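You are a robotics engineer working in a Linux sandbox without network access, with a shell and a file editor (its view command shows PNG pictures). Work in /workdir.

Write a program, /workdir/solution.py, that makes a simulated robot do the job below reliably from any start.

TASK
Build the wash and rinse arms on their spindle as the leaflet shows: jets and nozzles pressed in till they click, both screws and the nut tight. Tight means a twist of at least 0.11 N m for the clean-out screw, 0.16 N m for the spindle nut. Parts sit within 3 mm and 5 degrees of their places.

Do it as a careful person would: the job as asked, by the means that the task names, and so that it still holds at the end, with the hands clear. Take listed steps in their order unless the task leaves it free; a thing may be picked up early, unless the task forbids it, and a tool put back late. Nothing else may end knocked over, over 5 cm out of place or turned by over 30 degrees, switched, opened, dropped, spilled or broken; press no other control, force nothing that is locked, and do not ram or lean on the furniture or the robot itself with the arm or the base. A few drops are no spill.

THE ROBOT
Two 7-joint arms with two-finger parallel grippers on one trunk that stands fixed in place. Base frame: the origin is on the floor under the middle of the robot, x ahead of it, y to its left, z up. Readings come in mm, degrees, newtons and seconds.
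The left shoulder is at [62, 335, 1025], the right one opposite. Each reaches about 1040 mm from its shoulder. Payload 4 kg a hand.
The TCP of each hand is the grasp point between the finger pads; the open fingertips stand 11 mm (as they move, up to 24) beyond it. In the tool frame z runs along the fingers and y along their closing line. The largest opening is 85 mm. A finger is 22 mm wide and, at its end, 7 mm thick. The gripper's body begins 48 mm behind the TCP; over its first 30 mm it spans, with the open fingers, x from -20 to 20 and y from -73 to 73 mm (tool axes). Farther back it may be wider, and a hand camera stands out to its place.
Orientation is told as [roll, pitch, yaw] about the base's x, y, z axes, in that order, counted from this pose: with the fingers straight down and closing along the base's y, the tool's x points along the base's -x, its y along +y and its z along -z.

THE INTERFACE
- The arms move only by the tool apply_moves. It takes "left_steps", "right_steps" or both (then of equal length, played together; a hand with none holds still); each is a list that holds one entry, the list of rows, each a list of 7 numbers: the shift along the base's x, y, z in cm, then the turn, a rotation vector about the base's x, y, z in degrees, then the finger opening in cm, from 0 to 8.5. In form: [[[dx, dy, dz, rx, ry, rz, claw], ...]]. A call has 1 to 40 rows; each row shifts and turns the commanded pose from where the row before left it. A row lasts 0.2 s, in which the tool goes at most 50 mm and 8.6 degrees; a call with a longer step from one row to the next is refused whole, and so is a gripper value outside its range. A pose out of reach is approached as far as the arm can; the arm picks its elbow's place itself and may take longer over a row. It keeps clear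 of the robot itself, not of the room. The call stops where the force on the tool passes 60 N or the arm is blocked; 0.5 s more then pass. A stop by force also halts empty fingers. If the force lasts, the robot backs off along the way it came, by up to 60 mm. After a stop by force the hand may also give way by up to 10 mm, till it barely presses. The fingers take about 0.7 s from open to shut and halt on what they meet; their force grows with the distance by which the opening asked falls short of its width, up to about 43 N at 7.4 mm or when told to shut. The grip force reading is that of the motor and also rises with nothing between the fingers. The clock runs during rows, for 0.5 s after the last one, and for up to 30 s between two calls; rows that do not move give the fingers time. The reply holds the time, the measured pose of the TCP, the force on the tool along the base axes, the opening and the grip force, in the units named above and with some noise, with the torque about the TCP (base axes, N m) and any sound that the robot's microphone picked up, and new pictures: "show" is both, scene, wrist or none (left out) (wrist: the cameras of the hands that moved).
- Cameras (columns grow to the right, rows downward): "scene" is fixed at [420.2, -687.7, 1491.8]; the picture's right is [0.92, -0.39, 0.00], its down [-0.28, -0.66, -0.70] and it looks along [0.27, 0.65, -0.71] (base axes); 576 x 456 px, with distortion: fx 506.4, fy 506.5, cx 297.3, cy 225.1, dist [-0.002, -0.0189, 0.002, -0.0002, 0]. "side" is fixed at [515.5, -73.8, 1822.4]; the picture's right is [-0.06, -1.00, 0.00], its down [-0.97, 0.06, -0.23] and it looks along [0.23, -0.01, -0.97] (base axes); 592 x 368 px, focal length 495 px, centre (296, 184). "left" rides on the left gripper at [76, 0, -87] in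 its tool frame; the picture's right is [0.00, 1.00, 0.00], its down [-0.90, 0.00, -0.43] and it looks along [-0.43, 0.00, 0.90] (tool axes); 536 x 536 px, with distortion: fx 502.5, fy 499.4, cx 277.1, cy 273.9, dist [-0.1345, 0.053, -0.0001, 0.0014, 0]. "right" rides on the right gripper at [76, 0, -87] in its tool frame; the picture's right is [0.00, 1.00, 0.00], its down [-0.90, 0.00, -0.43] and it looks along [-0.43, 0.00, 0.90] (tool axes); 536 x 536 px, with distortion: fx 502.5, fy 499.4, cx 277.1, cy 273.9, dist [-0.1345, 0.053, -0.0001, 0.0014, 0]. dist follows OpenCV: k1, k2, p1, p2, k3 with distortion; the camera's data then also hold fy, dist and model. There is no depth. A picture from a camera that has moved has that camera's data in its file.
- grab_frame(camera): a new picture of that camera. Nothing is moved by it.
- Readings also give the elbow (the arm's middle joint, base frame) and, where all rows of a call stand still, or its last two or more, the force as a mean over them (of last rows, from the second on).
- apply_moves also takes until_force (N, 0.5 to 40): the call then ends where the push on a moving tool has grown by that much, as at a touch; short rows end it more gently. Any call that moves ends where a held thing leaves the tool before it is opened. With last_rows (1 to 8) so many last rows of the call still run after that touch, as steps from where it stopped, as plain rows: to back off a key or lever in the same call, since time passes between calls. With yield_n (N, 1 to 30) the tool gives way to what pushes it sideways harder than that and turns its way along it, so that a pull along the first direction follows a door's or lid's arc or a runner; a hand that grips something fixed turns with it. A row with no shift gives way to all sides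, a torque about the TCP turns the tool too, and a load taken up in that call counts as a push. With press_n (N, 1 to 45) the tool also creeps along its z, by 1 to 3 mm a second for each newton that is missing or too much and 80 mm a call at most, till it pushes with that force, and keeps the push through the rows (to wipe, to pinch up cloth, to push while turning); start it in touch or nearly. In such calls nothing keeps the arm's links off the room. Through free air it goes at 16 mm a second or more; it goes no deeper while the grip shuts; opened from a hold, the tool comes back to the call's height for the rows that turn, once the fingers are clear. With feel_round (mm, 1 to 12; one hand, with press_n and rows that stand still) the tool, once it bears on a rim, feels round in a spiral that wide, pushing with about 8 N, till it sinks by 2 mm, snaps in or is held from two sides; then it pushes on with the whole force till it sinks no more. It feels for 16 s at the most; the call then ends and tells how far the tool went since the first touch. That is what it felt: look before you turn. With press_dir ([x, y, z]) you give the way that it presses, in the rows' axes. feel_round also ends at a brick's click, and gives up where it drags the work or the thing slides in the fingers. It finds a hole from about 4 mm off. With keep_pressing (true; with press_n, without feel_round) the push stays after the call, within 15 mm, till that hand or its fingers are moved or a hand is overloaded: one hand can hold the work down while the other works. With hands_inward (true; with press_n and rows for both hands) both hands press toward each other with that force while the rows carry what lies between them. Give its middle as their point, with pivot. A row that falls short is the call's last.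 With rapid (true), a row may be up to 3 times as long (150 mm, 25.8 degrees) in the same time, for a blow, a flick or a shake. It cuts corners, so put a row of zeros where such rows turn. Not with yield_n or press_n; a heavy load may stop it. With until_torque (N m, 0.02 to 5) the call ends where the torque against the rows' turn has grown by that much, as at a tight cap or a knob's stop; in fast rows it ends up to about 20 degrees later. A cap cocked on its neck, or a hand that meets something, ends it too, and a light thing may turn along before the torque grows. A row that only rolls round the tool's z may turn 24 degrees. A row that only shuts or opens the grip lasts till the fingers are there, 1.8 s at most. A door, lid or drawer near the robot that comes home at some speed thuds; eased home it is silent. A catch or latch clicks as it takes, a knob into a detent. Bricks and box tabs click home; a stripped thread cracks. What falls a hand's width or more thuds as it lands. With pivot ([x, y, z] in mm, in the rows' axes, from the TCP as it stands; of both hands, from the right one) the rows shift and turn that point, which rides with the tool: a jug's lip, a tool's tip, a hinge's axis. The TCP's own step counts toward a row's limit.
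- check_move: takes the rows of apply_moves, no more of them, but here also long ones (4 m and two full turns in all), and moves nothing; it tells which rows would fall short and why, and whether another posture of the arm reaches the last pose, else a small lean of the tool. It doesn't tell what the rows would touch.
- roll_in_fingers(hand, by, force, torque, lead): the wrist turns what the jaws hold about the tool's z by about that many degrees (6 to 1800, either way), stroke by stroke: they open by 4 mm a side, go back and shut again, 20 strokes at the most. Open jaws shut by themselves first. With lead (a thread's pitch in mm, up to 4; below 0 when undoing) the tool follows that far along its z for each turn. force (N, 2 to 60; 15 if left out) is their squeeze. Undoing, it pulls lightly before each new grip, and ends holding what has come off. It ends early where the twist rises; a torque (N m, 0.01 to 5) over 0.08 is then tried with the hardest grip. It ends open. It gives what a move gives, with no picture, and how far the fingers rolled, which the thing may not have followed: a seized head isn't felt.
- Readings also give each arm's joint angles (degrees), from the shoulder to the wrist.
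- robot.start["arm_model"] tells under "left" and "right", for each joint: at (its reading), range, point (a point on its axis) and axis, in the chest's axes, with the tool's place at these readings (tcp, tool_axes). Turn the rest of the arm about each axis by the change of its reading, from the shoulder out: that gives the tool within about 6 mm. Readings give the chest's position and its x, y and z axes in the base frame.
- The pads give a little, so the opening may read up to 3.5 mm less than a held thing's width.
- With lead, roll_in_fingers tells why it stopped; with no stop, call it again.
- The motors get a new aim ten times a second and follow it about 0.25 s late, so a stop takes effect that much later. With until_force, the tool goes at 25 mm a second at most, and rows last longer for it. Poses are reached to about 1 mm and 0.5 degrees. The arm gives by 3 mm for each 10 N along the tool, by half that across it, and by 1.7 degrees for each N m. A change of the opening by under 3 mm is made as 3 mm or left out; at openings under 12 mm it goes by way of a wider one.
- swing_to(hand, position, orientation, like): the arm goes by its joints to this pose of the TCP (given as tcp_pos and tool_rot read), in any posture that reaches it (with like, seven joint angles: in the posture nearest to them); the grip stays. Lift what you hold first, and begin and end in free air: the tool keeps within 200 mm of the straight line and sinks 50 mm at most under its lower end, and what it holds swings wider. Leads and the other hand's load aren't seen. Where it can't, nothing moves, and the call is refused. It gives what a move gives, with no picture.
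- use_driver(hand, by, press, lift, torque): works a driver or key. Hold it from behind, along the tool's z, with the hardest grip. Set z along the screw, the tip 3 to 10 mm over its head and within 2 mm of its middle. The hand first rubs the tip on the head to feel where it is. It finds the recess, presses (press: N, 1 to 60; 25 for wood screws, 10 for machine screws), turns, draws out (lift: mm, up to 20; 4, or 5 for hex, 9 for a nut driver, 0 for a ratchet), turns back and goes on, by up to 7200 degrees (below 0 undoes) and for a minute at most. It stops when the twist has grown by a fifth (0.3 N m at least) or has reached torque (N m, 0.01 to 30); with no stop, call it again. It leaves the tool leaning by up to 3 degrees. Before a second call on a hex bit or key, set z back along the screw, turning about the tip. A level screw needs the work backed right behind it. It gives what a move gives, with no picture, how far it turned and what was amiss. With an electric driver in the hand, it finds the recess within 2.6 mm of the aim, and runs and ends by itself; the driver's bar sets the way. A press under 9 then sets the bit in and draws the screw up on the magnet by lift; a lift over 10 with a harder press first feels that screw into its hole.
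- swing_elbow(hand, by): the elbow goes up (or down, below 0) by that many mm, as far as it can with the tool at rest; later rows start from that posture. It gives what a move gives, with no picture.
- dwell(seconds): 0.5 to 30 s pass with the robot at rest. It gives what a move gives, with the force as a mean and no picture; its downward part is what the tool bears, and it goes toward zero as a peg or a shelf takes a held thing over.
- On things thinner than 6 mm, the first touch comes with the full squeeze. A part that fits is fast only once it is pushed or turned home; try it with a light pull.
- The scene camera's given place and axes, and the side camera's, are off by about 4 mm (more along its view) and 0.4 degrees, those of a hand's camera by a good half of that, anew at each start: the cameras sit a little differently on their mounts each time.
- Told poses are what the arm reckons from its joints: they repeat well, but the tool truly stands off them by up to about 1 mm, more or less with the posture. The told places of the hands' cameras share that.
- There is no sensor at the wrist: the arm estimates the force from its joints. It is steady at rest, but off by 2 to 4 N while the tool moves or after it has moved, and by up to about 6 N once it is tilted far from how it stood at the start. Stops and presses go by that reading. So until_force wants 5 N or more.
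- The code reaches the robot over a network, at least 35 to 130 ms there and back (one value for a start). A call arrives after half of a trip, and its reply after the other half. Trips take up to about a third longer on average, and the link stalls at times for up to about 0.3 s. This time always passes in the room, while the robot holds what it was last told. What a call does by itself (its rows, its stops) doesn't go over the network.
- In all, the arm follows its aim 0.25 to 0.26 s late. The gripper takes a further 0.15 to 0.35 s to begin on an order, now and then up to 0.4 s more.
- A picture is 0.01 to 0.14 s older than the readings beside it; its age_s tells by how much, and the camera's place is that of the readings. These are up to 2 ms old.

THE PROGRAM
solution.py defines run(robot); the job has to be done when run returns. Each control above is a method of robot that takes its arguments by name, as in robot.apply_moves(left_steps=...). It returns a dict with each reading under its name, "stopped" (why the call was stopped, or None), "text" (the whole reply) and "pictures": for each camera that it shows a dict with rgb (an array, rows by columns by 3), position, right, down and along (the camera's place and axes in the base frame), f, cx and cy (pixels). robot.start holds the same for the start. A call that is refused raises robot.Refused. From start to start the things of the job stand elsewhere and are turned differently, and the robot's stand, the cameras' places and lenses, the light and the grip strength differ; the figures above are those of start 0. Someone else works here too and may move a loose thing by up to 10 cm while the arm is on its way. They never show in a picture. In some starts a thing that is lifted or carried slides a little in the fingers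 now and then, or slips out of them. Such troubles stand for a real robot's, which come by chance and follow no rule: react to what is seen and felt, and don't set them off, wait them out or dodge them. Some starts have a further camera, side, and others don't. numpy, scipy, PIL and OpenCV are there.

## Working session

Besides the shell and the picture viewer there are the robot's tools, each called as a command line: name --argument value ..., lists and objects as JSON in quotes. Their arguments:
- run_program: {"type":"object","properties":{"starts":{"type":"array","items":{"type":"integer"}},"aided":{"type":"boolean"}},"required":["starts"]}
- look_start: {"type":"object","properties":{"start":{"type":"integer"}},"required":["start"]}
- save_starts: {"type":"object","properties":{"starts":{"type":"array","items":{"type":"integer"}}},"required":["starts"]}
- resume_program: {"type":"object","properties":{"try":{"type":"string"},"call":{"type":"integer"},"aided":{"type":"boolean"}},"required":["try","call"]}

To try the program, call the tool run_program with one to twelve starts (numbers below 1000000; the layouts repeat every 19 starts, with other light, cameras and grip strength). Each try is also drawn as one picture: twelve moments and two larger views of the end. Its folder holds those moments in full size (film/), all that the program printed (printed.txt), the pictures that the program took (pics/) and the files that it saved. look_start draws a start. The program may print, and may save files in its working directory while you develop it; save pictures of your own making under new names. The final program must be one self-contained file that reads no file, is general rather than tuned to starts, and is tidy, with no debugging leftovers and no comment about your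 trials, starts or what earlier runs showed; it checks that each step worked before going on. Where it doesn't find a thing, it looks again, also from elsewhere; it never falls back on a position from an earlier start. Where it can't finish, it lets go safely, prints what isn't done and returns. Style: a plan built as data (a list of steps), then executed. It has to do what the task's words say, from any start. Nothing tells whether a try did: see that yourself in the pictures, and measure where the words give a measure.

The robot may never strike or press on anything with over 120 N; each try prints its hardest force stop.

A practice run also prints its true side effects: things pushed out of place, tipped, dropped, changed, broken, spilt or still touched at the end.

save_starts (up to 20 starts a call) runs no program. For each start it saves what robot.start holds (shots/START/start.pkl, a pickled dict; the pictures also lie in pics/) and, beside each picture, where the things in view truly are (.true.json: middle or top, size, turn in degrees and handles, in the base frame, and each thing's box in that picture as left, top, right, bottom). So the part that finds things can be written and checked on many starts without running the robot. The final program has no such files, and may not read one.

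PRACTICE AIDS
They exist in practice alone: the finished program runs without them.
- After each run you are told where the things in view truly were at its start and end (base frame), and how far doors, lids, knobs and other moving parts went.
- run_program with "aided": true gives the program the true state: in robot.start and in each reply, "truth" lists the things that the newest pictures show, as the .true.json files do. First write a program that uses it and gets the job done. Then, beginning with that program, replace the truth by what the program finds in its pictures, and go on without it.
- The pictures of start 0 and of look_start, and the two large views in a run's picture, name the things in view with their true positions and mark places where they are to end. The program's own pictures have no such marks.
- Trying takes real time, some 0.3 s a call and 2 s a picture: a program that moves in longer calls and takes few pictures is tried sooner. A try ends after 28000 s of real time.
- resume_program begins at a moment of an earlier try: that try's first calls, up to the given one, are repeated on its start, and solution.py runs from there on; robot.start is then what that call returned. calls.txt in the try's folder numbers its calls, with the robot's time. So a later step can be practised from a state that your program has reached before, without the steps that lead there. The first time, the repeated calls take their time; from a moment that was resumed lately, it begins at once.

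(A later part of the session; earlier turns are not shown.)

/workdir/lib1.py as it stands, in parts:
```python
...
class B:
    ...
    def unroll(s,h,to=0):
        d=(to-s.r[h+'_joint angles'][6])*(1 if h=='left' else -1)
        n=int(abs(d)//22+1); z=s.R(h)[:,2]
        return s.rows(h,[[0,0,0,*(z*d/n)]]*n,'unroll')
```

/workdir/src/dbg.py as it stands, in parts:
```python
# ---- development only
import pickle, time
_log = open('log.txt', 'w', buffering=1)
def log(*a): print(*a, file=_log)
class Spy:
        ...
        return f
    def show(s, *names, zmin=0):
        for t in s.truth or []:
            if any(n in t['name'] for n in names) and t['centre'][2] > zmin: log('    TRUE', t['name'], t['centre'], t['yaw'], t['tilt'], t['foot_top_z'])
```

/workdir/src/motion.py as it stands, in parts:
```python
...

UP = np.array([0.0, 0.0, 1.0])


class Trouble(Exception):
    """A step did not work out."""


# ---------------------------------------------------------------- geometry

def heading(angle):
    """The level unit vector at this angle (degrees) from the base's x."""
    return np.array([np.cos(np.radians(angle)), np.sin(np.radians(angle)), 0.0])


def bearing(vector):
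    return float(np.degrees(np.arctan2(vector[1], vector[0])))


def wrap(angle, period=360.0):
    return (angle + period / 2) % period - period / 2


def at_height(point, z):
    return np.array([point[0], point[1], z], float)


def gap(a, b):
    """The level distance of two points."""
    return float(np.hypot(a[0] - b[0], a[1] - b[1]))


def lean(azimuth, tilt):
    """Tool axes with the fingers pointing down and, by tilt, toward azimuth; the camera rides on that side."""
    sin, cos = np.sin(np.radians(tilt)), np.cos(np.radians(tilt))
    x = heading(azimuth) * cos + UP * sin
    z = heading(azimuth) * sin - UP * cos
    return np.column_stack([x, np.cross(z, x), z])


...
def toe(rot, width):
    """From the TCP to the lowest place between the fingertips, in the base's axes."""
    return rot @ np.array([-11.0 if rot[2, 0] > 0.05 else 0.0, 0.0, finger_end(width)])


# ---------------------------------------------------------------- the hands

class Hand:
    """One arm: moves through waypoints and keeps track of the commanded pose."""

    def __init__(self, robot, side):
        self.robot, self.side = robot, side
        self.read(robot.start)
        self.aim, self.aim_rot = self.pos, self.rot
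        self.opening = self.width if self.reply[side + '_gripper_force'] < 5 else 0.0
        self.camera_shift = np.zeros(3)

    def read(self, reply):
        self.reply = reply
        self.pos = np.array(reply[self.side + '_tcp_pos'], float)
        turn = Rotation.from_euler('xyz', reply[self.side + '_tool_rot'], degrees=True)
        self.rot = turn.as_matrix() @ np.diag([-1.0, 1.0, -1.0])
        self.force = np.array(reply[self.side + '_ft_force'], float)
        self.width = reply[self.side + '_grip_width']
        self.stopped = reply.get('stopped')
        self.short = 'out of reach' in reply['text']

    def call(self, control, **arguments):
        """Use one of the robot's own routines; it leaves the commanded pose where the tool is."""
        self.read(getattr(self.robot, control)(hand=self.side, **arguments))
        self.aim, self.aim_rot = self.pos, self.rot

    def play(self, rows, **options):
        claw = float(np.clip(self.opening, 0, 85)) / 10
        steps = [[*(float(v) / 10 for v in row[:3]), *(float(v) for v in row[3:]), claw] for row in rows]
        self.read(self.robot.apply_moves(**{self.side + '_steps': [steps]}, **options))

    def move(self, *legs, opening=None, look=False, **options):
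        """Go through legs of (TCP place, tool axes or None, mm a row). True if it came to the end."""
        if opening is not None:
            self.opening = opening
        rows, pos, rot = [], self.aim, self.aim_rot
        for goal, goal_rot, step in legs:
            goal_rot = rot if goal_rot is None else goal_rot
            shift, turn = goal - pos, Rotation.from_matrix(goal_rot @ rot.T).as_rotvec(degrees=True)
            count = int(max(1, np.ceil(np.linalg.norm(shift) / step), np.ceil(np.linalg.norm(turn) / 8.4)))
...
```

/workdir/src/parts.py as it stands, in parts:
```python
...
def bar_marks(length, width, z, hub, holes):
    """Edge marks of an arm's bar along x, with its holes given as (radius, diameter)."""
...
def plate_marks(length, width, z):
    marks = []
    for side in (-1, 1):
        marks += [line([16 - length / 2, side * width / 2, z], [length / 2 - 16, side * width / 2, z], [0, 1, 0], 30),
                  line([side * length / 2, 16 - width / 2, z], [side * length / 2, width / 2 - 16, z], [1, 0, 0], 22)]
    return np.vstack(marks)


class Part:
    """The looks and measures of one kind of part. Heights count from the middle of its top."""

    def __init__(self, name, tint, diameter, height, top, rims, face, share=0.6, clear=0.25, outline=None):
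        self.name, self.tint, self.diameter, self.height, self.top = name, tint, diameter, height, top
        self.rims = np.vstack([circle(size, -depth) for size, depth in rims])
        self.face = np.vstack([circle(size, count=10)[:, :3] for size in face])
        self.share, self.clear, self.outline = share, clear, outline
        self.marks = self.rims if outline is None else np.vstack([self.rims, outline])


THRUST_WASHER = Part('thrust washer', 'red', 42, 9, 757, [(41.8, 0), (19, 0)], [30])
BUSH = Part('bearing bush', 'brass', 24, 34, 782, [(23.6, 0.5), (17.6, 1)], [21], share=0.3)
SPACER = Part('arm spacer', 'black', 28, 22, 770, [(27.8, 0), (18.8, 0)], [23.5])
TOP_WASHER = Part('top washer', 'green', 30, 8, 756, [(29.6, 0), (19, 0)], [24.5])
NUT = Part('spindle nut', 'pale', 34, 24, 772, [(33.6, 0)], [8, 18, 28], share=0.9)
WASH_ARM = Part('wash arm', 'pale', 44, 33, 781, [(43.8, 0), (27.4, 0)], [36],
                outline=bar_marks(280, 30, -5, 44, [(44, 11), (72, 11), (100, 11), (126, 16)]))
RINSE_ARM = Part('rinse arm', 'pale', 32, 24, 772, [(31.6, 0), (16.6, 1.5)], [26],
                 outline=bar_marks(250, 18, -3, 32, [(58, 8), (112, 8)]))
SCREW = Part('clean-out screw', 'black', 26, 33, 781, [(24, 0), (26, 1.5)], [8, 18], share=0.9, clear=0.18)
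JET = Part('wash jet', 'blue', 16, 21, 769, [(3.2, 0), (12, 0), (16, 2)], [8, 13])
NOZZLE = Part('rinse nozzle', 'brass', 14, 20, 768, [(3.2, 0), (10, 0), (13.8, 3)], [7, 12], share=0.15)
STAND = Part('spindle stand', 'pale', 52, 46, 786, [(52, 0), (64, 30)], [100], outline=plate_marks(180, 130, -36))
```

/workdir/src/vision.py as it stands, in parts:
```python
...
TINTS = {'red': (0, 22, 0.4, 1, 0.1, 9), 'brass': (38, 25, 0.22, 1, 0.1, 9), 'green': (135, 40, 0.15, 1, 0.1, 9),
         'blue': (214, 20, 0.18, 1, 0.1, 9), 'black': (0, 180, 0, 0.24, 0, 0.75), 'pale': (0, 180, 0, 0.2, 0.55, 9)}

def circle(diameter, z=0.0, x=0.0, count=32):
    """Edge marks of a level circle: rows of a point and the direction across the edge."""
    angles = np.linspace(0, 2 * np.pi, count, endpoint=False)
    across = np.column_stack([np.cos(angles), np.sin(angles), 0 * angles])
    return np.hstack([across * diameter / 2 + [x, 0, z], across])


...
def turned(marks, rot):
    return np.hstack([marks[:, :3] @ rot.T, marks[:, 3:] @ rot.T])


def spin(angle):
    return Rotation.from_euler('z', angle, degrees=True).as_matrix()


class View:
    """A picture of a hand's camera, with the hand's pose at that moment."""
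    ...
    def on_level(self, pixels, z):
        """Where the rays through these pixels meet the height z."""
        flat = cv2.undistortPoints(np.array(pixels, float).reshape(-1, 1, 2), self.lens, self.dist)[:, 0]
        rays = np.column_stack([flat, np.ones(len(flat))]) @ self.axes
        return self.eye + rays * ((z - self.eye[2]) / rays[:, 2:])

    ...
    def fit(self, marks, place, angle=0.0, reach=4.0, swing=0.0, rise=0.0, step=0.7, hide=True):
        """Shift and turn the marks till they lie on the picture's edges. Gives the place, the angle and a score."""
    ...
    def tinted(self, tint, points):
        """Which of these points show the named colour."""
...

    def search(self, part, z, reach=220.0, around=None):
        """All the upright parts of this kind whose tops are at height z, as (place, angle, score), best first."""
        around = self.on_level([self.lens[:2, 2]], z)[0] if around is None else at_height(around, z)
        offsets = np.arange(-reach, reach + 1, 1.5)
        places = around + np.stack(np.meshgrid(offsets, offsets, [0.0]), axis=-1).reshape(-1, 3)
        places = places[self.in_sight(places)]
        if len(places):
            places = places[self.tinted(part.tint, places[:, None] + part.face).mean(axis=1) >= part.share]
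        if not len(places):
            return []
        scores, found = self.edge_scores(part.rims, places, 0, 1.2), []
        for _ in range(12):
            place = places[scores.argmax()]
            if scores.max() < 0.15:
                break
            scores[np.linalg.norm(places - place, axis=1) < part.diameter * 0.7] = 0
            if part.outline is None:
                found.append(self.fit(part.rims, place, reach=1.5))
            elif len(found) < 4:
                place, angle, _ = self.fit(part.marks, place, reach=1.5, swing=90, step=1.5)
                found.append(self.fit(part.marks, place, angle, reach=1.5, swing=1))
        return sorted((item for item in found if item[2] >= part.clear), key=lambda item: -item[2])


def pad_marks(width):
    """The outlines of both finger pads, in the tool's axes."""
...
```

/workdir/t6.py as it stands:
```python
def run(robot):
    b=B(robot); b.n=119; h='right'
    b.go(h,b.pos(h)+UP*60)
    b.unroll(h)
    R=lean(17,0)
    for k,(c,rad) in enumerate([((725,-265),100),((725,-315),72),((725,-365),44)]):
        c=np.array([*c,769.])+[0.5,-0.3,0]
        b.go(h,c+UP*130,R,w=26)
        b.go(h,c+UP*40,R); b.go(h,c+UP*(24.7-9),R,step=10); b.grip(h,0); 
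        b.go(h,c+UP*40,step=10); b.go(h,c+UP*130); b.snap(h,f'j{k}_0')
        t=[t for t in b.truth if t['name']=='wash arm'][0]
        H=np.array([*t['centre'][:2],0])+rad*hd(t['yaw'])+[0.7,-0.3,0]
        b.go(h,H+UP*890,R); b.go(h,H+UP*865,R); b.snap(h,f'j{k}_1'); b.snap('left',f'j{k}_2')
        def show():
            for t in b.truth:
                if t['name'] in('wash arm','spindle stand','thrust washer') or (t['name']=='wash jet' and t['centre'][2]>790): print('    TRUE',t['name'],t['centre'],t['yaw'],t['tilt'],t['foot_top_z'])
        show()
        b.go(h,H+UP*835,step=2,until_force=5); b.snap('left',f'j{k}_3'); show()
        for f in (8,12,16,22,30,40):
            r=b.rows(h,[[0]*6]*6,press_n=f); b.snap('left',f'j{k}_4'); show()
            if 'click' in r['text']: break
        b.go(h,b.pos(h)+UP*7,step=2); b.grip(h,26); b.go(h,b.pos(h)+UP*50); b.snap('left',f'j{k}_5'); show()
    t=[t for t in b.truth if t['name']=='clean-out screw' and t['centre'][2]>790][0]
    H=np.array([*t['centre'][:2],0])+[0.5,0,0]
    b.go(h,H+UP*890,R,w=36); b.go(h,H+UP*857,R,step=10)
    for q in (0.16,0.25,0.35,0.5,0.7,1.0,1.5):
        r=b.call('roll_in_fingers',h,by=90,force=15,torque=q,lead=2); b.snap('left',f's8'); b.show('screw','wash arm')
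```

```bash
cd /workdir; cp src/motion.py src/motion_v0.py; python - <<'E'
s=open('src/motion.py').read()
a=s.index('# ---------------------------------------------------------------- the hands')
s=s[:a]+'''# ---------------------------------------------------------------- the hands

class Hand:
    """One arm: moves through waypoints, keeps track of the commanded pose and of what it holds."""

    def __init__(self, robot, side):
        self.robot, self.side = robot, side
        self.shoulder = np.array(robot.start['chest position']) + [62, 335 if side == 'left' else -335, 0]
        self.read(robot.start)
        self.aim, self.aim_rot = self.pos, self.rot
        self.opening = self.width
        self.camera_shift = np.zeros(3)
        self.part, self.hold = None, np.zeros(3)

    def read(self, reply):
        self.reply = reply
        self.pos = np.array(reply[self.side + '_tcp_pos'], float)
        turn = Rotation.from_euler('xyz', reply[self.side + '_tool_rot'], degrees=True)
        self.rot = turn.as_matrix() @ FINGERS_DOWN
        self.force = np.array(reply[self.side + '_ft_force'], float)
        self.width = reply[self.side + '_grip_width']
        self.stopped = reply.get('stopped')
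        self.short = 'out of reach' in reply['text']
        self.clicked = any('snap' in line or 'click' in line for line in reply['text'].splitlines() if 'heard' in line)

    def call(self, control, **arguments):
        """Use one of the robot's own routines; it leaves the commanded pose where the tool is."""
        self.read(getattr(self.robot, control)(hand=self.side, **arguments))
        self.aim, self.aim_rot = self.pos, self.rot

    def swing(self, pos, rot):
        angles = Rotation.from_matrix(rot @ FINGERS_DOWN).as_euler('xyz', degrees=True)
        self.call('swing_to', position=pos.tolist(), orientation=angles.tolist(), like=EASY_POSTURE)

    def play(self, rows, **options):
        claw = float(np.clip(self.opening, 0, 85)) / 10
        steps = [[*(float(v) / 10 for v in row[:3]), *(float(v) for v in row[3:]), claw] for row in rows]
        self.read(self.robot.apply_moves(**{self.side + '_steps': [steps]}, **options))

    def move(self, *legs, opening=None, **options):
        """Go through legs of (TCP place, tool axes or None, mm a row). True if it came to the end."""
        if opening is not None:
            self.opening = opening
        rows, pos, rot = [], self.aim, self.aim_rot
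        for goal, goal_rot, step in legs:
            goal_rot = rot if goal_rot is None else goal_rot
            shift, turn = goal - pos, Rotation.from_matrix(goal_rot @ rot.T).as_rotvec(degrees=True)
            count = int(max(1, np.ceil(np.linalg.norm(shift) / step), np.ceil(np.linalg.norm(turn) / 8.4)))
            rows += [np.concatenate([shift, turn]) / count] * count
            pos, rot = goal, goal_rot
        rows = rows or [np.zeros(6)]
        while rows:
            batch, rows = rows[:40], rows[40:]
            self.play(batch, **options)
            if self.stopped or self.short:
                self.aim, self.aim_rot = self.pos, self.rot
                return False
        miss = self.pos - pos
        twist = Rotation.from_matrix(self.rot @ rot.T).as_rotvec()
        trust = 0.3 if np.linalg.norm(miss) < 2.5 else 1.0
        if np.abs(self.force).max() > 7:
            trust = 0.0
        self.aim, self.aim_rot = pos + trust * miss, Rotation.from_rotvec(trust * twist).as_matrix() @ rot
        return True

    def go(self, *legs, opening=None):
        """The same through free air, where a stop is a trouble."""
        if not self.move(*legs, opening=opening):
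            raise Trouble(f'the {self.side} hand did not get through ({self.stopped or "out of reach"})')

    def span(self, pos, rot):
        """The distance from the shoulder to the wrist in this pose."""
        return float(np.linalg.norm(pos - rot[:, 2] * WRIST - self.shoulder))

    def within_reach(self, pos, rot):
        """This place, drawn in toward the shoulder as far as need be."""
        while self.span(pos, rot) > LONGEST_SPAN:
            pos = pos - 4 * heading(bearing(pos - rot[:, 2] * WRIST - self.shoulder))
        return pos

    def travel(self, pos, rot, opening=None):
        """Go up, across above everything on the table, and down."""
        legs = []
        if gap(self.aim, pos) > 60:
            if self.aim[2] < CRUISE:
                legs.append((self.within_reach(at_height(self.aim, CRUISE), self.aim_rot), None, 40))
            legs.append((self.within_reach(at_height(pos, max(pos[2], CRUISE)), rot), rot, 45))
        self.go(*legs, (pos, rot, 35), opening=opening)

    def settle(self, pos, rot, tolerance):
        """Go to a pose and mend what is left of the miss."""
        self.go((pos, rot, 6))
        for _ in range(3):
            if gap(self.pos, pos) <= tolerance:
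                break
            self.aim = self.aim + 0.5 * (self.pos - self.aim)
            self.go((pos, rot, 6))

    def look(self):
        return View(self.robot.grab_frame(camera=self.side)['pictures'][self.side], self)

    def held_top(self):
        """Where the middle of the held part's top is."""
        return self.pos + self.rot @ self.hold

    def carrying(self, top, rot=None):
        """The TCP's place that has the held part's top there."""
        return top - (self.aim_rot if rot is None else rot) @ self.hold


'''
s=s.replace('''UP = np.array([0.0, 0.0, 1.0])
''','''UP = np.array([0.0, 0.0, 1.0])
FINGERS_DOWN = np.diag([-1.0, 1.0, -1.0])
EASY_POSTURE = [0, 30, 0, 90, 0, 30, 0]
WRIST = 309.5          # from the TCP back to the wrist
LONGEST_SPAN = 720     # from the shoulder to the wrist
CRUISE = 990           # with the TCP this high, hand and load clear the spindle
''')
open('src/motion.py','w').write(s)

s=open('src/vision.py').read()
s=s.replace("""'pale': (0, 180, 0, 0.2, 0.55, 9)}""","""'pale': (0, 180, 0, 0.2, 0.55, 9),
         'purple': (270, 28, 0.18, 1, 0.1, 9)}""")
s=s.replace("def search(self, part, z, reach=220.0, around=None):","def search(self, part, z, on_mat):")
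s=s.replace("""        around = self.on_level([self.lens[:2, 2]], z)[0] if around is None else at_height(around, z)
        offsets = np.arange(-reach, reach + 1, 1.5)
        places = around + np.stack""","""        offsets = np.arange(-230, 231, 1.5)
        places = self.on_level([self.lens[:2, 2]], z)[0] + np.stack""")
s=s.replace("""        if not len(places):
            return []""","""        if len(places) and on_mat:
            border = circle(part.diameter + 18, MAT - z, count=16)[:, :3]
            places = places[self.tinted('purple', places[:, None] + border).mean(axis=1) >= 0.3]
        if not len(places):
            return []""")
s=s.replace("< part.diameter * 0.7] = 0","< 24] = 0")
open('src/vision.py','w').write(s)

s=open('src/parts.py').read()
a=s.index('class Part')
s=s[:a]+'''class Part:
    """One kind of part. Depths count down from its top.

    top: the height of its top where it lies ready; seated: the same once it is fitted.
    rims: (diameter, depth) of the round edges that show from above; face: diameters at which its tint shows,
    on at least this share of the points; clear: the least score of a find.
    grip: how deep the fingers take it; tilt: how far the hand leans meanwhile.
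    """

    def __init__(self, name, tint, diameter, height, top, seated, rims, face, grip=0.0, tilt=35,
                 share=0.6, clear=0.33, outline=None, **more):
        self.name, self.tint, self.diameter, self.height, self.top, self.seated = name, tint, diameter, height, top, seated
        self.rims = np.vstack([circle(size, -depth) for size, depth in rims])
        self.face = np.vstack([circle(size, count=10)[:, :3] for size in face])
        self.grip, self.tilt, self.share, self.clear, self.outline = grip, tilt, share, clear, outline
        self.marks = self.rims if outline is None else np.vstack([self.rims, outline])
        self.__dict__.update(more)


MAT = 748
SPINDLE_TIP = 900
TIP_MARKS = np.vstack([circle(8), circle(9.8, -1), circle(13.4, -16), circle(16, -17)])

STAND = Part('spindle stand', 'pale', 52, 46, 786, 786, [(52, 0), (64, 30)], [100], clear=0.3,
             outline=plate_marks(180, 130, -36))
THRUST_WASHER = Part('thrust washer', 'red', 42, 9, 757, 795, [(41.8, 0), (19, 0)], [30], grip=7.5)
BUSH = Part('bearing bush', 'brass', 24, 34, 782, 829, [(23.6, 0.5), (17.6, 1)], [21], grip=20, share=0.3)
SPACER = Part('arm spacer', 'black', 28, 22, 770, 851, [(27.8, 0), (18.8, 0)], [23.5], grip=16)
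TOP_WASHER = Part('top washer', 'green', 30, 8, 756, 883, [(29.6, 0), (19, 0)], [24.5], grip=6.5)
NUT = Part('spindle nut', 'pale', 34, 24, 772, 908, [(33.6, 0)], [8, 18, 28], grip=15, share=0.9, pitch=1.5)
WASH_ARM = Part('wash arm', 'pale', 44, 33, 781, 828, [(43.8, 0), (27.4, 0)], [36], grip=13, skew=25, bar=823, breadth=30,
                outline=bar_marks(280, 30, -5, 44, [(44, 11), (72, 11), (100, 11), (126, 16)]))
RINSE_ARM = Part('rinse arm', 'pale', 32, 24, 772, 875, [(31.6, 0), (16.6, 1.5)], [26], grip=16, skew=15, bar=872, breadth=18,
                 outline=bar_marks(250, 18, -3, 32, [(58, 8), (112, 8)]))
SCREW = Part('clean-out screw', 'black', 26, 33, 781, 843, [(24, 0), (26, 1.5)], [8, 18], grip=14, tilt=15, share=0.9, clear=0.2,
             arm=WASH_ARM, hole=np.vstack([circle(16.5), circle(14.5, -1)]), pitch=2.0)
JET = Part('wash jet', 'blue', 16, 21, 769, 834, [(3.2, 0), (12, 0), (16, 2)], [8, 13], grip=9.5, tilt=25, clear=0.27,
           arm=WASH_ARM, hole=np.vstack([circle(11.5), circle(9.5, -1)]))
NOZZLE = Part('rinse nozzle', 'brass', 14, 20, 768, 884, [(3.2, 0), (10, 0), (13.8, 3)], [7, 12], grip=10.5, tilt=30, share=0.15,
              arm=RINSE_ARM, hole=np.vstack([circle(8.5), circle(7.3, -0.6)]))

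'''
open('src/parts.py','w').write(s)
E
cat > src/job.py <<'E'

# ---------------------------------------------------------------- the job

class Job:
    """The steps of the work, and what is known of the things on the table."""

    def __init__(self, robot):
        self.robot = robot
        self.left, self.right = Hand(robot, 'left'), Hand(robot, 'right')
        self.rest = {self.left: np.array([590.0, 245, 1050]), self.right: np.array([600.0, -345, 1030])}
        self.spindle, self.plate = None, None
        self.angles = {}    # for each arm on the spindle, where its first half points

    # ---- looking about

    def wake(self):
        """Bring both hands over their mats and find how each camera sits, from the fingers in its picture."""
        for hand in (self.right, self.left):
            hand.swing(self.rest[hand], lean(0, 35))
            shifts = []
            for offset in ([25, 0, -20], [0, 0, 0]):
                hand.go((self.rest[hand] + offset, lean(0, 35), 40), opening=85)
                self.robot.tag = 'calib'  #D
                view = hand.look()
                place, _, score = view.fit(turned(pad_marks(85.2), view.rot), view.tcp, reach=8, rise=9, step=1.0, hide=False)
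                if score < 0.4:
                    raise Trouble(f'the {hand.side} camera does not show its fingers')
                shifts.append((view.tcp - place) @ view.rot)
            hand.camera_shift = hand.camera_shift + np.mean(shifts, axis=0)
            log('calib', np.round(shifts, 2), score)  #D

    def park(self, hand):
        if np.linalg.norm(hand.aim - self.rest[hand]) > 5:
            hand.travel(self.rest[hand], lean(0, 35), opening=None if hand.part else 85)

    def other(self, hand):
        return self.left if hand is self.right else self.right

    def overlook(self, hand, place, height, azimuth, tilt=35):
        """Take a picture from this height with the place in its middle."""
        rot = lean(azimuth, tilt)
        along = rot @ [-0.43, 0, 0.9]
        pos = place + along * (height - place[2]) / along[2] - rot @ CAMERA
        hand.travel(hand.within_reach(pos, rot), rot, opening=None if hand.part else 85)
        return hand.look()

    def find_stand(self, hand=None):
        hand = hand or self.right
        self.park(self.other(hand))
        middle = np.array([735.0, -75, STAND.top]) if self.spindle is None else at_height(self.spindle, STAND.top)
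        self.robot.tag = 'stand'  #D
        for offset in ([0, 0, 0], [-90, 0, 0], [80, 0, 0], [0, 90, 0], [0, -90, 0]):
            view = self.overlook(hand, middle + offset, 1130, bearing(middle - hand.shoulder))
            found = view.search(STAND, STAND.top, on_mat=False)
            log('stand', found[:2])  #D
            if found:
                self.spindle, self.plate, _ = found[0]
                return
        raise Trouble('the stand is not to be seen')

    def sight_spindle(self, view):
        """Measure the spindle's place anew in a close picture."""
        place, angle, score = view.fit(STAND.marks, at_height(self.spindle, STAND.top), self.plate, reach=6, swing=3, step=1.0)
        tip, _, tip_score = view.fit(TIP_MARKS, at_height(place, SPINDLE_TIP), reach=2.5, step=0.4)
        log('spindle', place.round(1), round(angle, 1), round(score, 2), tip.round(2), round(tip_score, 2))  #D
        if score < 0.25:
            raise Moved('the stand is not where it was')
        self.spindle, self.plate = tip if tip_score > 0.3 else place, angle

    def find(self, hand, part):
        """Look over the hand's mat for a part of this kind. Gives its top's place and its angle."""
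        self.robot.tag = 'survey'  #D
        for offset in ([0, 0, 0], [50, -45, -30], [-40, 45, 0]):
            hand.travel(self.rest[hand] + offset, lean(0, 35), opening=85)
            found = hand.look().search(part, part.top, on_mat=True)
            log('find', part.name, [(p[:2].round(1).tolist(), round(a), round(s, 2)) for p, a, s in found])  #D
            if found:
                return found[0][:2]
        raise Trouble(f'no {part.name} is to be seen')

    # ---- taking and holding

    def take(self, hand, part):
        """Pick a part off its mat, unless the hand has it already."""
        if hand.part is part:
            return
        place, angle = self.find(hand, part)
        azimuth = 0.0
        if part.outline is not None:
            azimuth = min((wrap(angle + turn) for turn in (part.skew, -part.skew, 180 + part.skew, 180 - part.skew)),
                          key=lambda turn: hand.span(place, lean(turn, part.tilt)))
        rot = lean(azimuth, part.tilt)
        hand.travel(at_height(place, 797) - toe(rot, part.diameter), rot, opening=part.diameter + 10)
        self.robot.tag = 'near'  #D
        view = hand.look()
        place, angle, score = view.fit(part.marks, place, angle, reach=5, swing=0 if part.outline is None else 2, step=0.5)
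        log('near', place.round(2), round(angle, 1), round(score, 2), view.tinted(part.tint, place + part.face).mean())  #D
        self.robot.show(part.name, near=place)  #D
        if score < part.clear * 0.8 or view.tinted(part.tint, place + part.face).mean() < part.share / 2:
            raise Trouble(f'the {part.name} is not where it was seen')
        grasp = place - UP * part.grip - heading(azimuth) * 1.5 - toe(rot, part.diameter)
        hand.go((grasp + UP * (part.grip + 4), rot, 15))
        if not hand.move((grasp, rot, 4), until_force=9) and hand.pos[2] > grasp[2] + 1.5:
            hand.go((hand.pos + UP * 40, None, 20))
            raise Trouble(f'the fingers met something on their way down to the {part.name}')
        hand.go(opening=0)
        hand.part, hand.hold = part, (place - hand.pos) @ hand.rot * [1, 0, 1]
        hand.go((grasp + UP * 14, rot, 4), (grasp + UP * 45, rot, 16))
        self.check_hold(hand)

    def check_hold(self, hand, view=None):
        """See that the part is still in the fingers, and how it sits there."""
        part = hand.part
        if abs(hand.width + 0.6 - part.diameter) > 2.5:
            hand.part = None
            raise Trouble(f'the {part.name} is not in the fingers')
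        self.robot.tag = 'held'  #D
        view = view or hand.look()
        top, _, score = view.fit(part.rims, hand.held_top(), reach=3, step=0.4)
        log('held', part.name, 'shift', ((top - hand.held_top()) @ spin(bearing(hand.rot[:, 0]))).round(2), round(score, 2), top.round(1))  #D
        self.robot.show(part.name, near=top)  #D
        if score >= part.clear * 0.7:
            hand.hold = (top - hand.pos) @ hand.rot

    def let_go(self, hand, rise):
        hand.go(opening=hand.part.diameter + 9)
        hand.part = None
        hand.go((hand.aim + UP * 12, None, 6), (hand.aim + UP * rise, None, 25))

    # ---- rings and arms

    def over_spindle(self, hand, aside=0.0):
        """Bring the held part right over the spindle's tip. A closed one is held aside for the look."""
        part = hand.part
        self.park(self.other(hand))
        azimuth = bearing(self.spindle - hand.shoulder)
        rot = lean(azimuth, part.tilt)
        for _ in range(4):
            expected = at_height(self.spindle, SPINDLE_TIP + 12 + part.height)
            hand.travel(hand.carrying(expected - heading(azimuth) * aside, rot), rot)
            self.robot.tag = 'tip'  #D
            view = hand.look()
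            self.check_hold(hand, view)
            self.sight_spindle(view)
            if gap(self.spindle, hand.held_top() + heading(azimuth) * aside) < 2:
                hand.settle(hand.carrying(at_height(self.spindle, SPINDLE_TIP + 4 + part.height), rot), rot, 0.5)
                return
        raise Trouble(f'the {part.name} does not come over the spindle')

    def lower(self, hand, z, step, limit=8):
        """Lower the held part till its top is at height z or it bears on something. Gives how far it is short."""
        for _ in range(6):
            before = hand.held_top()[2]
            arrived = hand.move((hand.aim + UP * (z - before), None, step), until_force=limit)
            if arrived or hand.held_top()[2] > before - 1 or hand.held_top()[2] < z + 2.5:
                break
        return hand.held_top()[2] - z

    def feel_in(self, hand, radius):
        """Feel round with the held part till it drops into its place."""
        hand.play([np.zeros(6)] * 3, press_n=6, press_dir=[0, 0, -1], feel_round=radius)
        hand.aim, hand.aim_rot = hand.pos, hand.rot

    def stack(self, part):
        """Slide a ring or an arm down the spindle."""
        hand = self.left
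        self.take(hand, part)
        self.over_spindle(hand)
        for _ in range(3):
            short = self.lower(hand, part.seated - 1.5, 5) - 1.5
            log('lowered', round(short, 1))  #D
            if short < 3:
                break
            self.feel_in(hand, 3)
        else:
            hand.go((at_height(hand.aim, CRUISE - 20), None, 15))
            raise Trouble(f'the {part.name} does not go down the spindle')
        self.let_go(hand, 955 - hand.aim[2])
        self.robot.tag = 'placed'  #D
        view = self.overlook(hand, at_height(self.spindle, part.seated), 1130, bearing(self.spindle - hand.shoulder))
        self.robot.show(part.name, 'stand')  #D
        if part.outline is not None:
            _, angle, score = view.fit(part.marks, at_height(self.spindle, part.seated), reach=2, swing=90, step=1.2)
            log('arm', angle, score)  #D
            working = self.working_angle(part)
            self.angles[part] = working + wrap(angle - working, 180)

    # ---- turning the arms

    def working_angle(self, arm):
        """Where a half of this arm points while the right hand fills its holes."""
        return bearing(self.right.shoulder - self.spindle) if arm is WASH_ARM else -62.0

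    def measure_arm(self, arm, hand):
        """Look at an arm from above and note where it points."""
        self.park(self.other(hand))
        self.robot.tag = 'arm'  #D
        view = self.overlook(hand, at_height(self.spindle, arm.seated), 1150, bearing(self.spindle - hand.shoulder))
        place, plate, score = view.fit(STAND.marks, at_height(self.spindle, STAND.top), self.plate, reach=6, swing=4, step=1.0)
        log('plate', place.round(1), round(plate, 1), round(score, 2))  #D
        if score < 0.25:
            raise Moved('the stand is not where it was')
        self.plate = plate
        _, angle, score = view.fit(arm.marks, at_height(place, arm.seated), self.angles[arm], reach=2, swing=90, step=1.2)
        log('arm', arm.name, round(angle, 1), round(score, 2), 'expected', round(self.angles[arm], 1))  #D
        self.robot.show(arm.name, 'stand')  #D
        if score < 0.25:
            raise Trouble(f'the {arm.name} is not to be seen on the spindle')
        self.angles[arm] += wrap(angle - self.angles[arm], 180)

    def least_tilt(self, hand, places, azimuth):
        """The most upright pose in which the shut fingertips reach all these places."""
        for tilt in range(10, 50, 5):
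            rot = lean(azimuth, tilt)
            if all(hand.span(place - toe(rot, 0), rot) < LONGEST_SPAN - 8 for place in places):
                break
        return rot

    def push_round(self, arm, by):
        """Push an arm round with the right hand's fingertips, by this angle or as far as one push takes it."""
        hand, way, radius = self.right, np.sign(by), 100.0
        toward = bearing(hand.shoulder - self.spindle)
        start = toward + way * (wrap(way * (self.angles[arm] - toward) + 82, 180) - 82 + 0)
        start = toward + way * ((way * (self.angles[arm] - toward) + 85) % 180 - 85)
        by = way * min(abs(by), 115 - way * (start - toward))
        z = arm.bar - 13

        def lead(angle):
            across = np.radians(angle - toward)
            return np.degrees(np.arcsin((12 * abs(np.sin(across)) + 7.5 * abs(np.cos(across)) + arm.breadth / 2) / radius))

        first, last = start - way * (lead(start) + 7), start + by - way * lead(start + by)
        slow = way * max(way * last - 8, way * first)
        angles = [*np.arange(first, slow, way * 4), *np.arange(slow, last, way * 1.2), last]
        places = [at_height(self.spindle, z) + heading(angle) * radius + heading(toward) * 8 for angle in angles]
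        rot = self.least_tilt(hand, places, toward + 180)
        path = [place - toe(rot, 0) for place in places]
        hand.travel(path[0] + UP * 45, rot, opening=0)
        if hand.move((path[0], rot, 5), until_force=7):
            hand.move(*[(pos, rot, 45) for pos in path[1:]], until_force=14)
            self.angles[arm] += by
        back = -way * heading(bearing(hand.pos + toe(rot, 0) - self.spindle) + 90) * 5
        hand.go((hand.aim + back, None, 5), (hand.aim + back + UP * 50, None, 20))

    def turn(self, arm, angle, tolerance, period=360):
        """Turn an arm till its first half points that way (with a period of 180, either half)."""
        for _ in range(7):
            if abs(wrap(angle - self.angles[arm], period)) <= tolerance:
                return
            self.park(self.left)
            self.push_round(arm, wrap(angle - self.angles[arm], period))
            self.measure_arm(arm, self.right)
        raise Trouble(f'the {arm.name} does not turn as it should')

    def present(self, arm, half):
        self.turn(arm, self.working_angle(arm) - 180 * half, 10)

    # ---- screws, jets and nozzles

    def over_hole(self, part, half, radius):
        """Bring the held part right over its hole. Gives the hole's place."""
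        hand, arm = self.right, part.arm
        azimuth = bearing(self.spindle - hand.shoulder)
        if arm is RINSE_ARM:
            azimuth = bearing(self.spindle + heading(self.working_angle(arm)) * radius - hand.shoulder)
        rot = lean(azimuth, part.tilt)
        nadir = (rot @ (CAMERA - hand.hold)) * [1, 1, 0]
        for _ in range(3):
            outward = heading(self.angles[arm] + 180 * half)
            hole = at_height(self.spindle, arm.bar) + outward * radius
            hand.travel(hand.carrying(hole + UP * (30 + part.height) - nadir, rot), rot)
            self.robot.tag = 'hole'  #D
            view = hand.look()
            self.check_hold(hand, view)
            hub, angle, score = view.fit(arm.marks, at_height(self.spindle, arm.seated), self.angles[arm], reach=2.5, swing=12, step=0.8)
            guess = at_height(hub, arm.bar) + heading(angle + 180 * half) * radius
            hole, _, hole_score = view.fit(part.hole, guess, reach=2, step=0.3)
            log('hole', hub.round(1), round(angle, 1), round(score, 2), hole.round(2), (hole - guess).round(1), round(hole_score, 2))  #D
            self.robot.show(arm.name)  #D
            if score < 0.2 or hole_score < 0.2:
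                raise Moved(f'the hole for the {part.name} is not to be seen')
            self.angles[arm] = angle
            if gap(hole, view.eye) < 10:
                hand.go((hand.carrying(hole + UP * (22 + part.height), rot), rot, 20))
                hand.settle(hand.carrying(hole + UP * (3 + part.height), rot), rot, 0.3)
                log('miss', (hand.held_top() - hole).round(2))  #D
                return hole
        raise Trouble(f'the {part.name} does not come over its hole')

    def press(self, hand, most):
        """Press straight down, harder and harder, till something clicks or the force is reached. Then ease off."""
        idle, total, clicked = hand.force, np.zeros(3), False
        for _ in range(24):
            load = hand.force - idle
            if clicked or load[2] >= most or hand.stopped and total.any():
                break
            shift = np.clip(load * 0.15, -1.5, 1.5) * [1, 1, 0] - UP * min(3.0, 0.5 + (most - load[2]) * 0.4)
            hand.play([np.concatenate([shift / 2, np.zeros(3)])] * 2)
            total, clicked = total + shift, hand.clicked
        if hand.stopped:
            hand.aim, hand.aim_rot = hand.pos, hand.rot
        else:
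            start, hand.aim = hand.aim, hand.aim + total
            hand.move((at_height(start, hand.pos[2] + 1), None, 5))
        return clicked

    def plug(self, part, half, radius):
        """Press a jet or a nozzle into its hole till it clicks."""
        hand, arm = self.right, part.arm
        if not hand.part:
            self.present(arm, half)
        if arm is RINSE_ARM:
            self.steady(arm, 1 - half)
        self.take(hand, part)
        hole = self.over_hole(part, half, radius)
        short = self.lower(hand, part.seated - 14, 1.5, limit=6) - 14
        log('entered', round(short, 1), (hand.held_top() - hole).round(1))  #D
        self.robot.tag = 'entered'; hand.look(); self.robot.show(part.name, arm.name, near=hole)  #D
        if short > 4.5:
            self.feel_in(hand, 2)
            log('felt', (hand.held_top() - hole).round(1))  #D
            self.robot.tag = 'felt'; hand.look(); self.robot.show(part.name, arm.name, near=hole)  #D
        clicked = self.press(hand, 32)
        self.robot.tag = 'pressed'; hand.look(); self.robot.show(part.name, arm.name, near=hole)  #D
        top = hand.held_top()
        self.let_go(hand, 22)
        if not clicked:
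            rot = self.least_tilt(hand, [top], bearing(hand.rot[:, 0]))
            hand.go((top + UP * 8 - toe(rot, 0), rot, 10), opening=0)
            hand.move((top - UP * 12 - toe(rot, 0), rot, 2), until_force=6)
            clicked = self.press(hand, 52)
            hand.go((hand.aim + UP * 25, None, 10))
        self.robot.tag = 'done'; hand.look(); self.robot.show(part.name, arm.name, near=hole)  #D
        log('CLICKED', clicked)  #D
        hand.go((hand.aim + UP * 25, None, 25))

    def steady(self, arm, half):
        """Hold a half of the arm with the left hand, so that it stays put."""
        hand = self.left
        if hand.part is arm:
            return
        self.park(self.right)
        for z in (arm.bar + 45, arm.bar + 20):
            angle = self.angles[arm] + 180 * half
            rot = lean(angle + 180, 35)
            grasp = at_height(self.spindle, arm.bar - 12) + heading(angle) * 85 - toe(rot, arm.breadth)
            hand.travel(grasp + UP * (z - arm.bar + 12), rot, opening=arm.breadth + 24)
            self.robot.tag = 'bar'  #D
            hub, angle, score = hand.look().fit(arm.marks, at_height(self.spindle, arm.seated), self.angles[arm], reach=2.5, swing=8, step=0.8)
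            log('bar', hub.round(1), round(angle, 1), round(score, 2))  #D
            if score < 0.25:
                raise Moved(f'the {arm.name} is not where it was')
            self.angles[arm] = angle
        rot = lean(angle + 180 * half + 180, 35)
        grasp = at_height(hub, arm.bar - 12) + heading(angle + 180 * half) * 85 - toe(rot, arm.breadth)
        hand.move((grasp, rot, 5), until_force=8)
        hand.go(opening=0)
        hand.part = arm

    def unsteady(self):
        if self.left.part:
            self.park(self.right)
            self.let_go(self.left, 60)
            self.park(self.left)

    def screw(self, half):
        """Set a clean-out screw into the end of the wash arm and turn it tight."""
        hand = self.right
        if not hand.part:
            self.present(WASH_ARM, half)
        self.take(hand, SCREW)
        hole = self.over_hole(SCREW, half, 126)
        short = self.lower(hand, SCREW.seated - 12, 2, limit=6) - 12
        log('entered', round(short, 1), (hand.held_top() - hole).round(1))  #D
        self.robot.tag = 'entered'; hand.look(); self.robot.show(SCREW.name, WASH_ARM.name, near=hole)  #D
        top = hand.held_top()
        hand.go(opening=SCREW.diameter + 12)
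        hand.part = None
        rot = lean(bearing(hand.rot[:, 0]), 0)
        hand.go((at_height(top, SCREW.seated + 6 - 16) - toe(rot, SCREW.diameter), rot, 5))
        self.robot.tag = 'stood'; hand.look(); self.robot.show(SCREW.name, WASH_ARM.name, near=hole)  #D
        turned_by = 0
        for _ in range(3):
            hand.call('roll_in_fingers', by=1440, force=15, torque=0.25, lead=SCREW.pitch)
            turned_by += hand.reply['fingers rolled']
            if hand.stopped:
                break
        hand.opening = hand.width
        hand.go((hand.aim + UP * 70, None, 20))
        self.unwind(hand)
        self.measure_arm(WASH_ARM, hand)
        self.robot.show(SCREW.name, near=hole)  #D

    def unwind(self, hand):
        """Roll the tool about its own axis till the last joint is near its middle."""
        by = hand.reply[hand.side + '_joint angles'][6] * (-1 if hand.side == 'left' else 1)
        count = int(abs(by) // 22 + 1)
        hand.play([np.concatenate([np.zeros(3), hand.rot[:, 2] * by / count])] * count)
        hand.aim, hand.aim_rot = hand.pos, hand.rot

    # ---- the nut

    def nut(self):
        """Set the nut on the spindle and turn it down, stroke by stroke, till it is tight."""
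        hand = self.left
        self.take(hand, NUT)
        self.over_spindle(hand, aside=32)
        short = self.lower(hand, NUT.seated, 2, limit=6)
        log('nut entered', round(short, 1))  #D
        if short > 12:
            self.feel_in(hand, 3)
            log('nut felt', hand.held_top().round(1))  #D
        top, middle = hand.held_top(), bearing(self.spindle - hand.shoulder)
        half = max(a for a in range(10, 65, 5) if a == 10 or hand.span(hand.carrying(top, lean(middle + a, 35)), lean(middle + a, 35)) < LONGEST_SPAN - 5)
        stops, total = 0, 0
        for _ in range(60):
            start = bearing(hand.aim_rot[:, 0])
            angles = np.linspace(start, middle - half, int((start - middle + half) / 8) + 2)[1:]
            hand.move(*[(hand.carrying(top - UP * (start - a) / 360 * NUT.pitch, lean(a, 35)), lean(a, 35), 45) for a in angles], until_torque=0.6)
            done = start - bearing(hand.rot[:, 0])
            total += done
            stopped = hand.stopped
            top = top - UP * done / 360 * NUT.pitch
            self.robot.tag = 'nut'  #D
            seen, _, score = hand.look().fit(NUT.rims, hand.held_top(), reach=1.5, rise=3, step=0.5)
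            log('stroke', round(done, 1), round(total), 'lag', round(start - middle + half - done, 2), top.round(1), seen.round(1), round(score, 2))  #D
            stops += bool(stopped)
            if stops >= 2 or total > 7.5 * 360:
                break
            hand.go(opening=NUT.diameter + 8)
            angles = np.linspace(bearing(hand.aim_rot[:, 0]), middle + half, int(2 * half / 8) + 2)[1:]
            hand.go(*[(hand.carrying(top, lean(a, 35)), lean(a, 35), 45) for a in angles])
            hand.go(opening=0)
        self.let_go(hand, 50)
        self.park(hand)

    def swing_clear(self):
        self.turn(RINSE_ARM, self.working_angle(WASH_ARM), 25, 180)

    def line_up(self):
        """Turn both arms along the stand's plate, as the leaflet shows them."""
        self.measure_arm(WASH_ARM, self.right)
        self.measure_arm(RINSE_ARM, self.right)
        for _ in range(5):
            by = wrap(self.plate - self.angles[WASH_ARM], 180)
            if abs(by) <= 2.5:
                break
            middle = self.angles[WASH_ARM] + by / 2 - np.sign(by) * 18
            self.turn(RINSE_ARM, middle + 90, max(8, 50 - abs(by) / 2), 180)
            self.push_round(WASH_ARM, by)
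            self.measure_arm(WASH_ARM, self.right)
        self.measure_arm(RINSE_ARM, self.right)
        self.turn(RINSE_ARM, self.plate, 2.5, 180)
        self.park(self.right)


PLAN = [
    ('get ready', Job.wake),
    ('find the stand', Job.find_stand),
    ('thrust washer', Job.stack, THRUST_WASHER),
    ('bearing bush', Job.stack, BUSH),
    ('wash arm', Job.stack, WASH_ARM),
    *[('clean-out screw', Job.screw, half) for half in (0, 1)],
    *[('wash jet', Job.plug, JET, half, radius) for half in (1, 0) for radius in (44, 72, 100)],
    ('arm spacer', Job.stack, SPACER),
    ('rinse arm', Job.stack, RINSE_ARM),
    *[('rinse nozzle', Job.plug, NOZZLE, 0, radius) for radius in (58, 112)],
    ('let go of the rinse arm', Job.unsteady),
    *[('rinse nozzle', Job.plug, NOZZLE, 1, radius) for radius in (58, 112)],
    ('let go of the rinse arm', Job.unsteady),
    ('swing the rinse arm clear of the mat', Job.swing_clear),
    ('top washer', Job.stack, TOP_WASHER),
    ('spindle nut', Job.nut),
    ('line up the arms', Job.line_up),
]


def carry_out(job, action, arguments):
    """Do one step; after a trouble, look again and try again."""
    lost = False
    for attempt in range(ATTEMPTS):
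        try:
            if lost:
                job.find_stand(job.left if job.left.part else job.right)
            return action(job, *arguments)
        except Trouble as trouble:
            log('TROUBLE', trouble)  #D
            lost = isinstance(trouble, Moved)
            if attempt == ATTEMPTS - 1:
                raise


def run(robot):
    robot = Spy(robot)  #D
    job = Job(robot)
    for number, (name, action, *arguments) in enumerate(PLAN):
        if robot.skip(job, number, name): continue  #D
        try:
            carry_out(job, action, arguments)
        except (Trouble, robot.Refused) as trouble:
            print(f'Stopped at "{name}": {trouble}.')
            return
    print('The arms are built.')
E
python - <<'E'
s=open('/workdir/src/motion.py').read()
s=s.replace('''    """A step did not work out."""
''','''    """A step did not work out."""


class Moved(Trouble):
    """The stand, or something on it, is not where it was last seen."""
''').replace("CRUISE = 990 ","CAMERA = np.array([76.0, 0, -87])\nATTEMPTS = 3\nCRUISE = 990 ")
open('/workdir/src/motion.py','w').write(s)
s=open('/workdir/src/dbg.py').read()
a=s.index('    def show(')
s=s[:a]+'''    def show(s, *names, near=None):
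        for n in names:
            ts = [t for t in s.truth or [] if n in t['name']]
            if near is not None and ts: ts = [min(ts, key=lambda t: gap(t['centre'], near))]
            for t in ts: log('    TRUE', t['name'], t['centre'], t['yaw'], t['tilt'], t['foot_top_z'])
    def skip(s, job, number, name):
        if number < FIRST or number > LAST: return True
        hands = (job.left, job.right)
        if number == FIRST and STATE:
            job.spindle, job.plate = np.array(STATE['spindle']), STATE['plate']
            job.angles = {a: STATE['angles'][a.name] for a in (WASH_ARM, RINSE_ARM) if a.name in STATE['angles']}
            for h, d in zip(hands, STATE['hands']):
                h.aim, h.aim_rot, h.camera_shift, h.hold = (np.array(d[k]) for k in ('aim', 'aim_rot', 'camera_shift', 'hold'))
                h.opening = d['opening']; h.part = next((p for p in globals().values() if isinstance(p, Part) and p.name == d['part']), None)
            s.n = STATE['n']
        state = dict(n=s.n, spindle=None if job.spindle is None else job.spindle.tolist(), plate=job.plate, angles={a.name: float(v) for a, v in job.angles.items()},
                     hands=[dict({k: getattr(h, k).tolist() for k in ('aim', 'aim_rot', 'camera_shift', 'hold')}, opening=float(h.opening), part=h.part and h.part.name) for h in hands])
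        json.dump(state, open(f'state{number:02d}.json', 'w'))
        log(f'=== {number} {name} call {s.n} t={s.last["clock"]}')
        return False
'''
s=s.replace('import pickle, time','import pickle, time, json')
open('/workdir/src/dbg.py','w').write(s)
E
cat > build.py <<'E'
"""python build.py dev [first last [run]] | final"""
import sys,json,re
src=lambda n: open(f'src/{n}.py').read()
body=src('motion')+src('vision')+src('parts')
if sys.argv[1]=='dev':
    first,last=(int(a) for a in sys.argv[2:4]) if len(sys.argv)>2 else (0,99)
    state=json.load(open(f'runs/{sys.argv[4]}/state{first:02d}.json')) if len(sys.argv)>4 else None
    text=body+f'FIRST, LAST, STATE = {first}, {last}, {state!r}\n'+src('dbg')+src('job')
    if state: print('resume at call',state['n'])
else:
    text=''.join(l for l in (body+src('job')).splitlines(True) if not l.rstrip().endswith('#D'))
compile(text,'solution.py','exec'); open('solution.py','w').write(text)
E
sed -i '/start = toward + way \* (wrap(way/d' src/job.py
python build.py dev 0 6; grep -c "" solution.py; grep -o "'chest position': [^]]*]" -m1 -a runs/005*/printed.txt
```

```text
949
```

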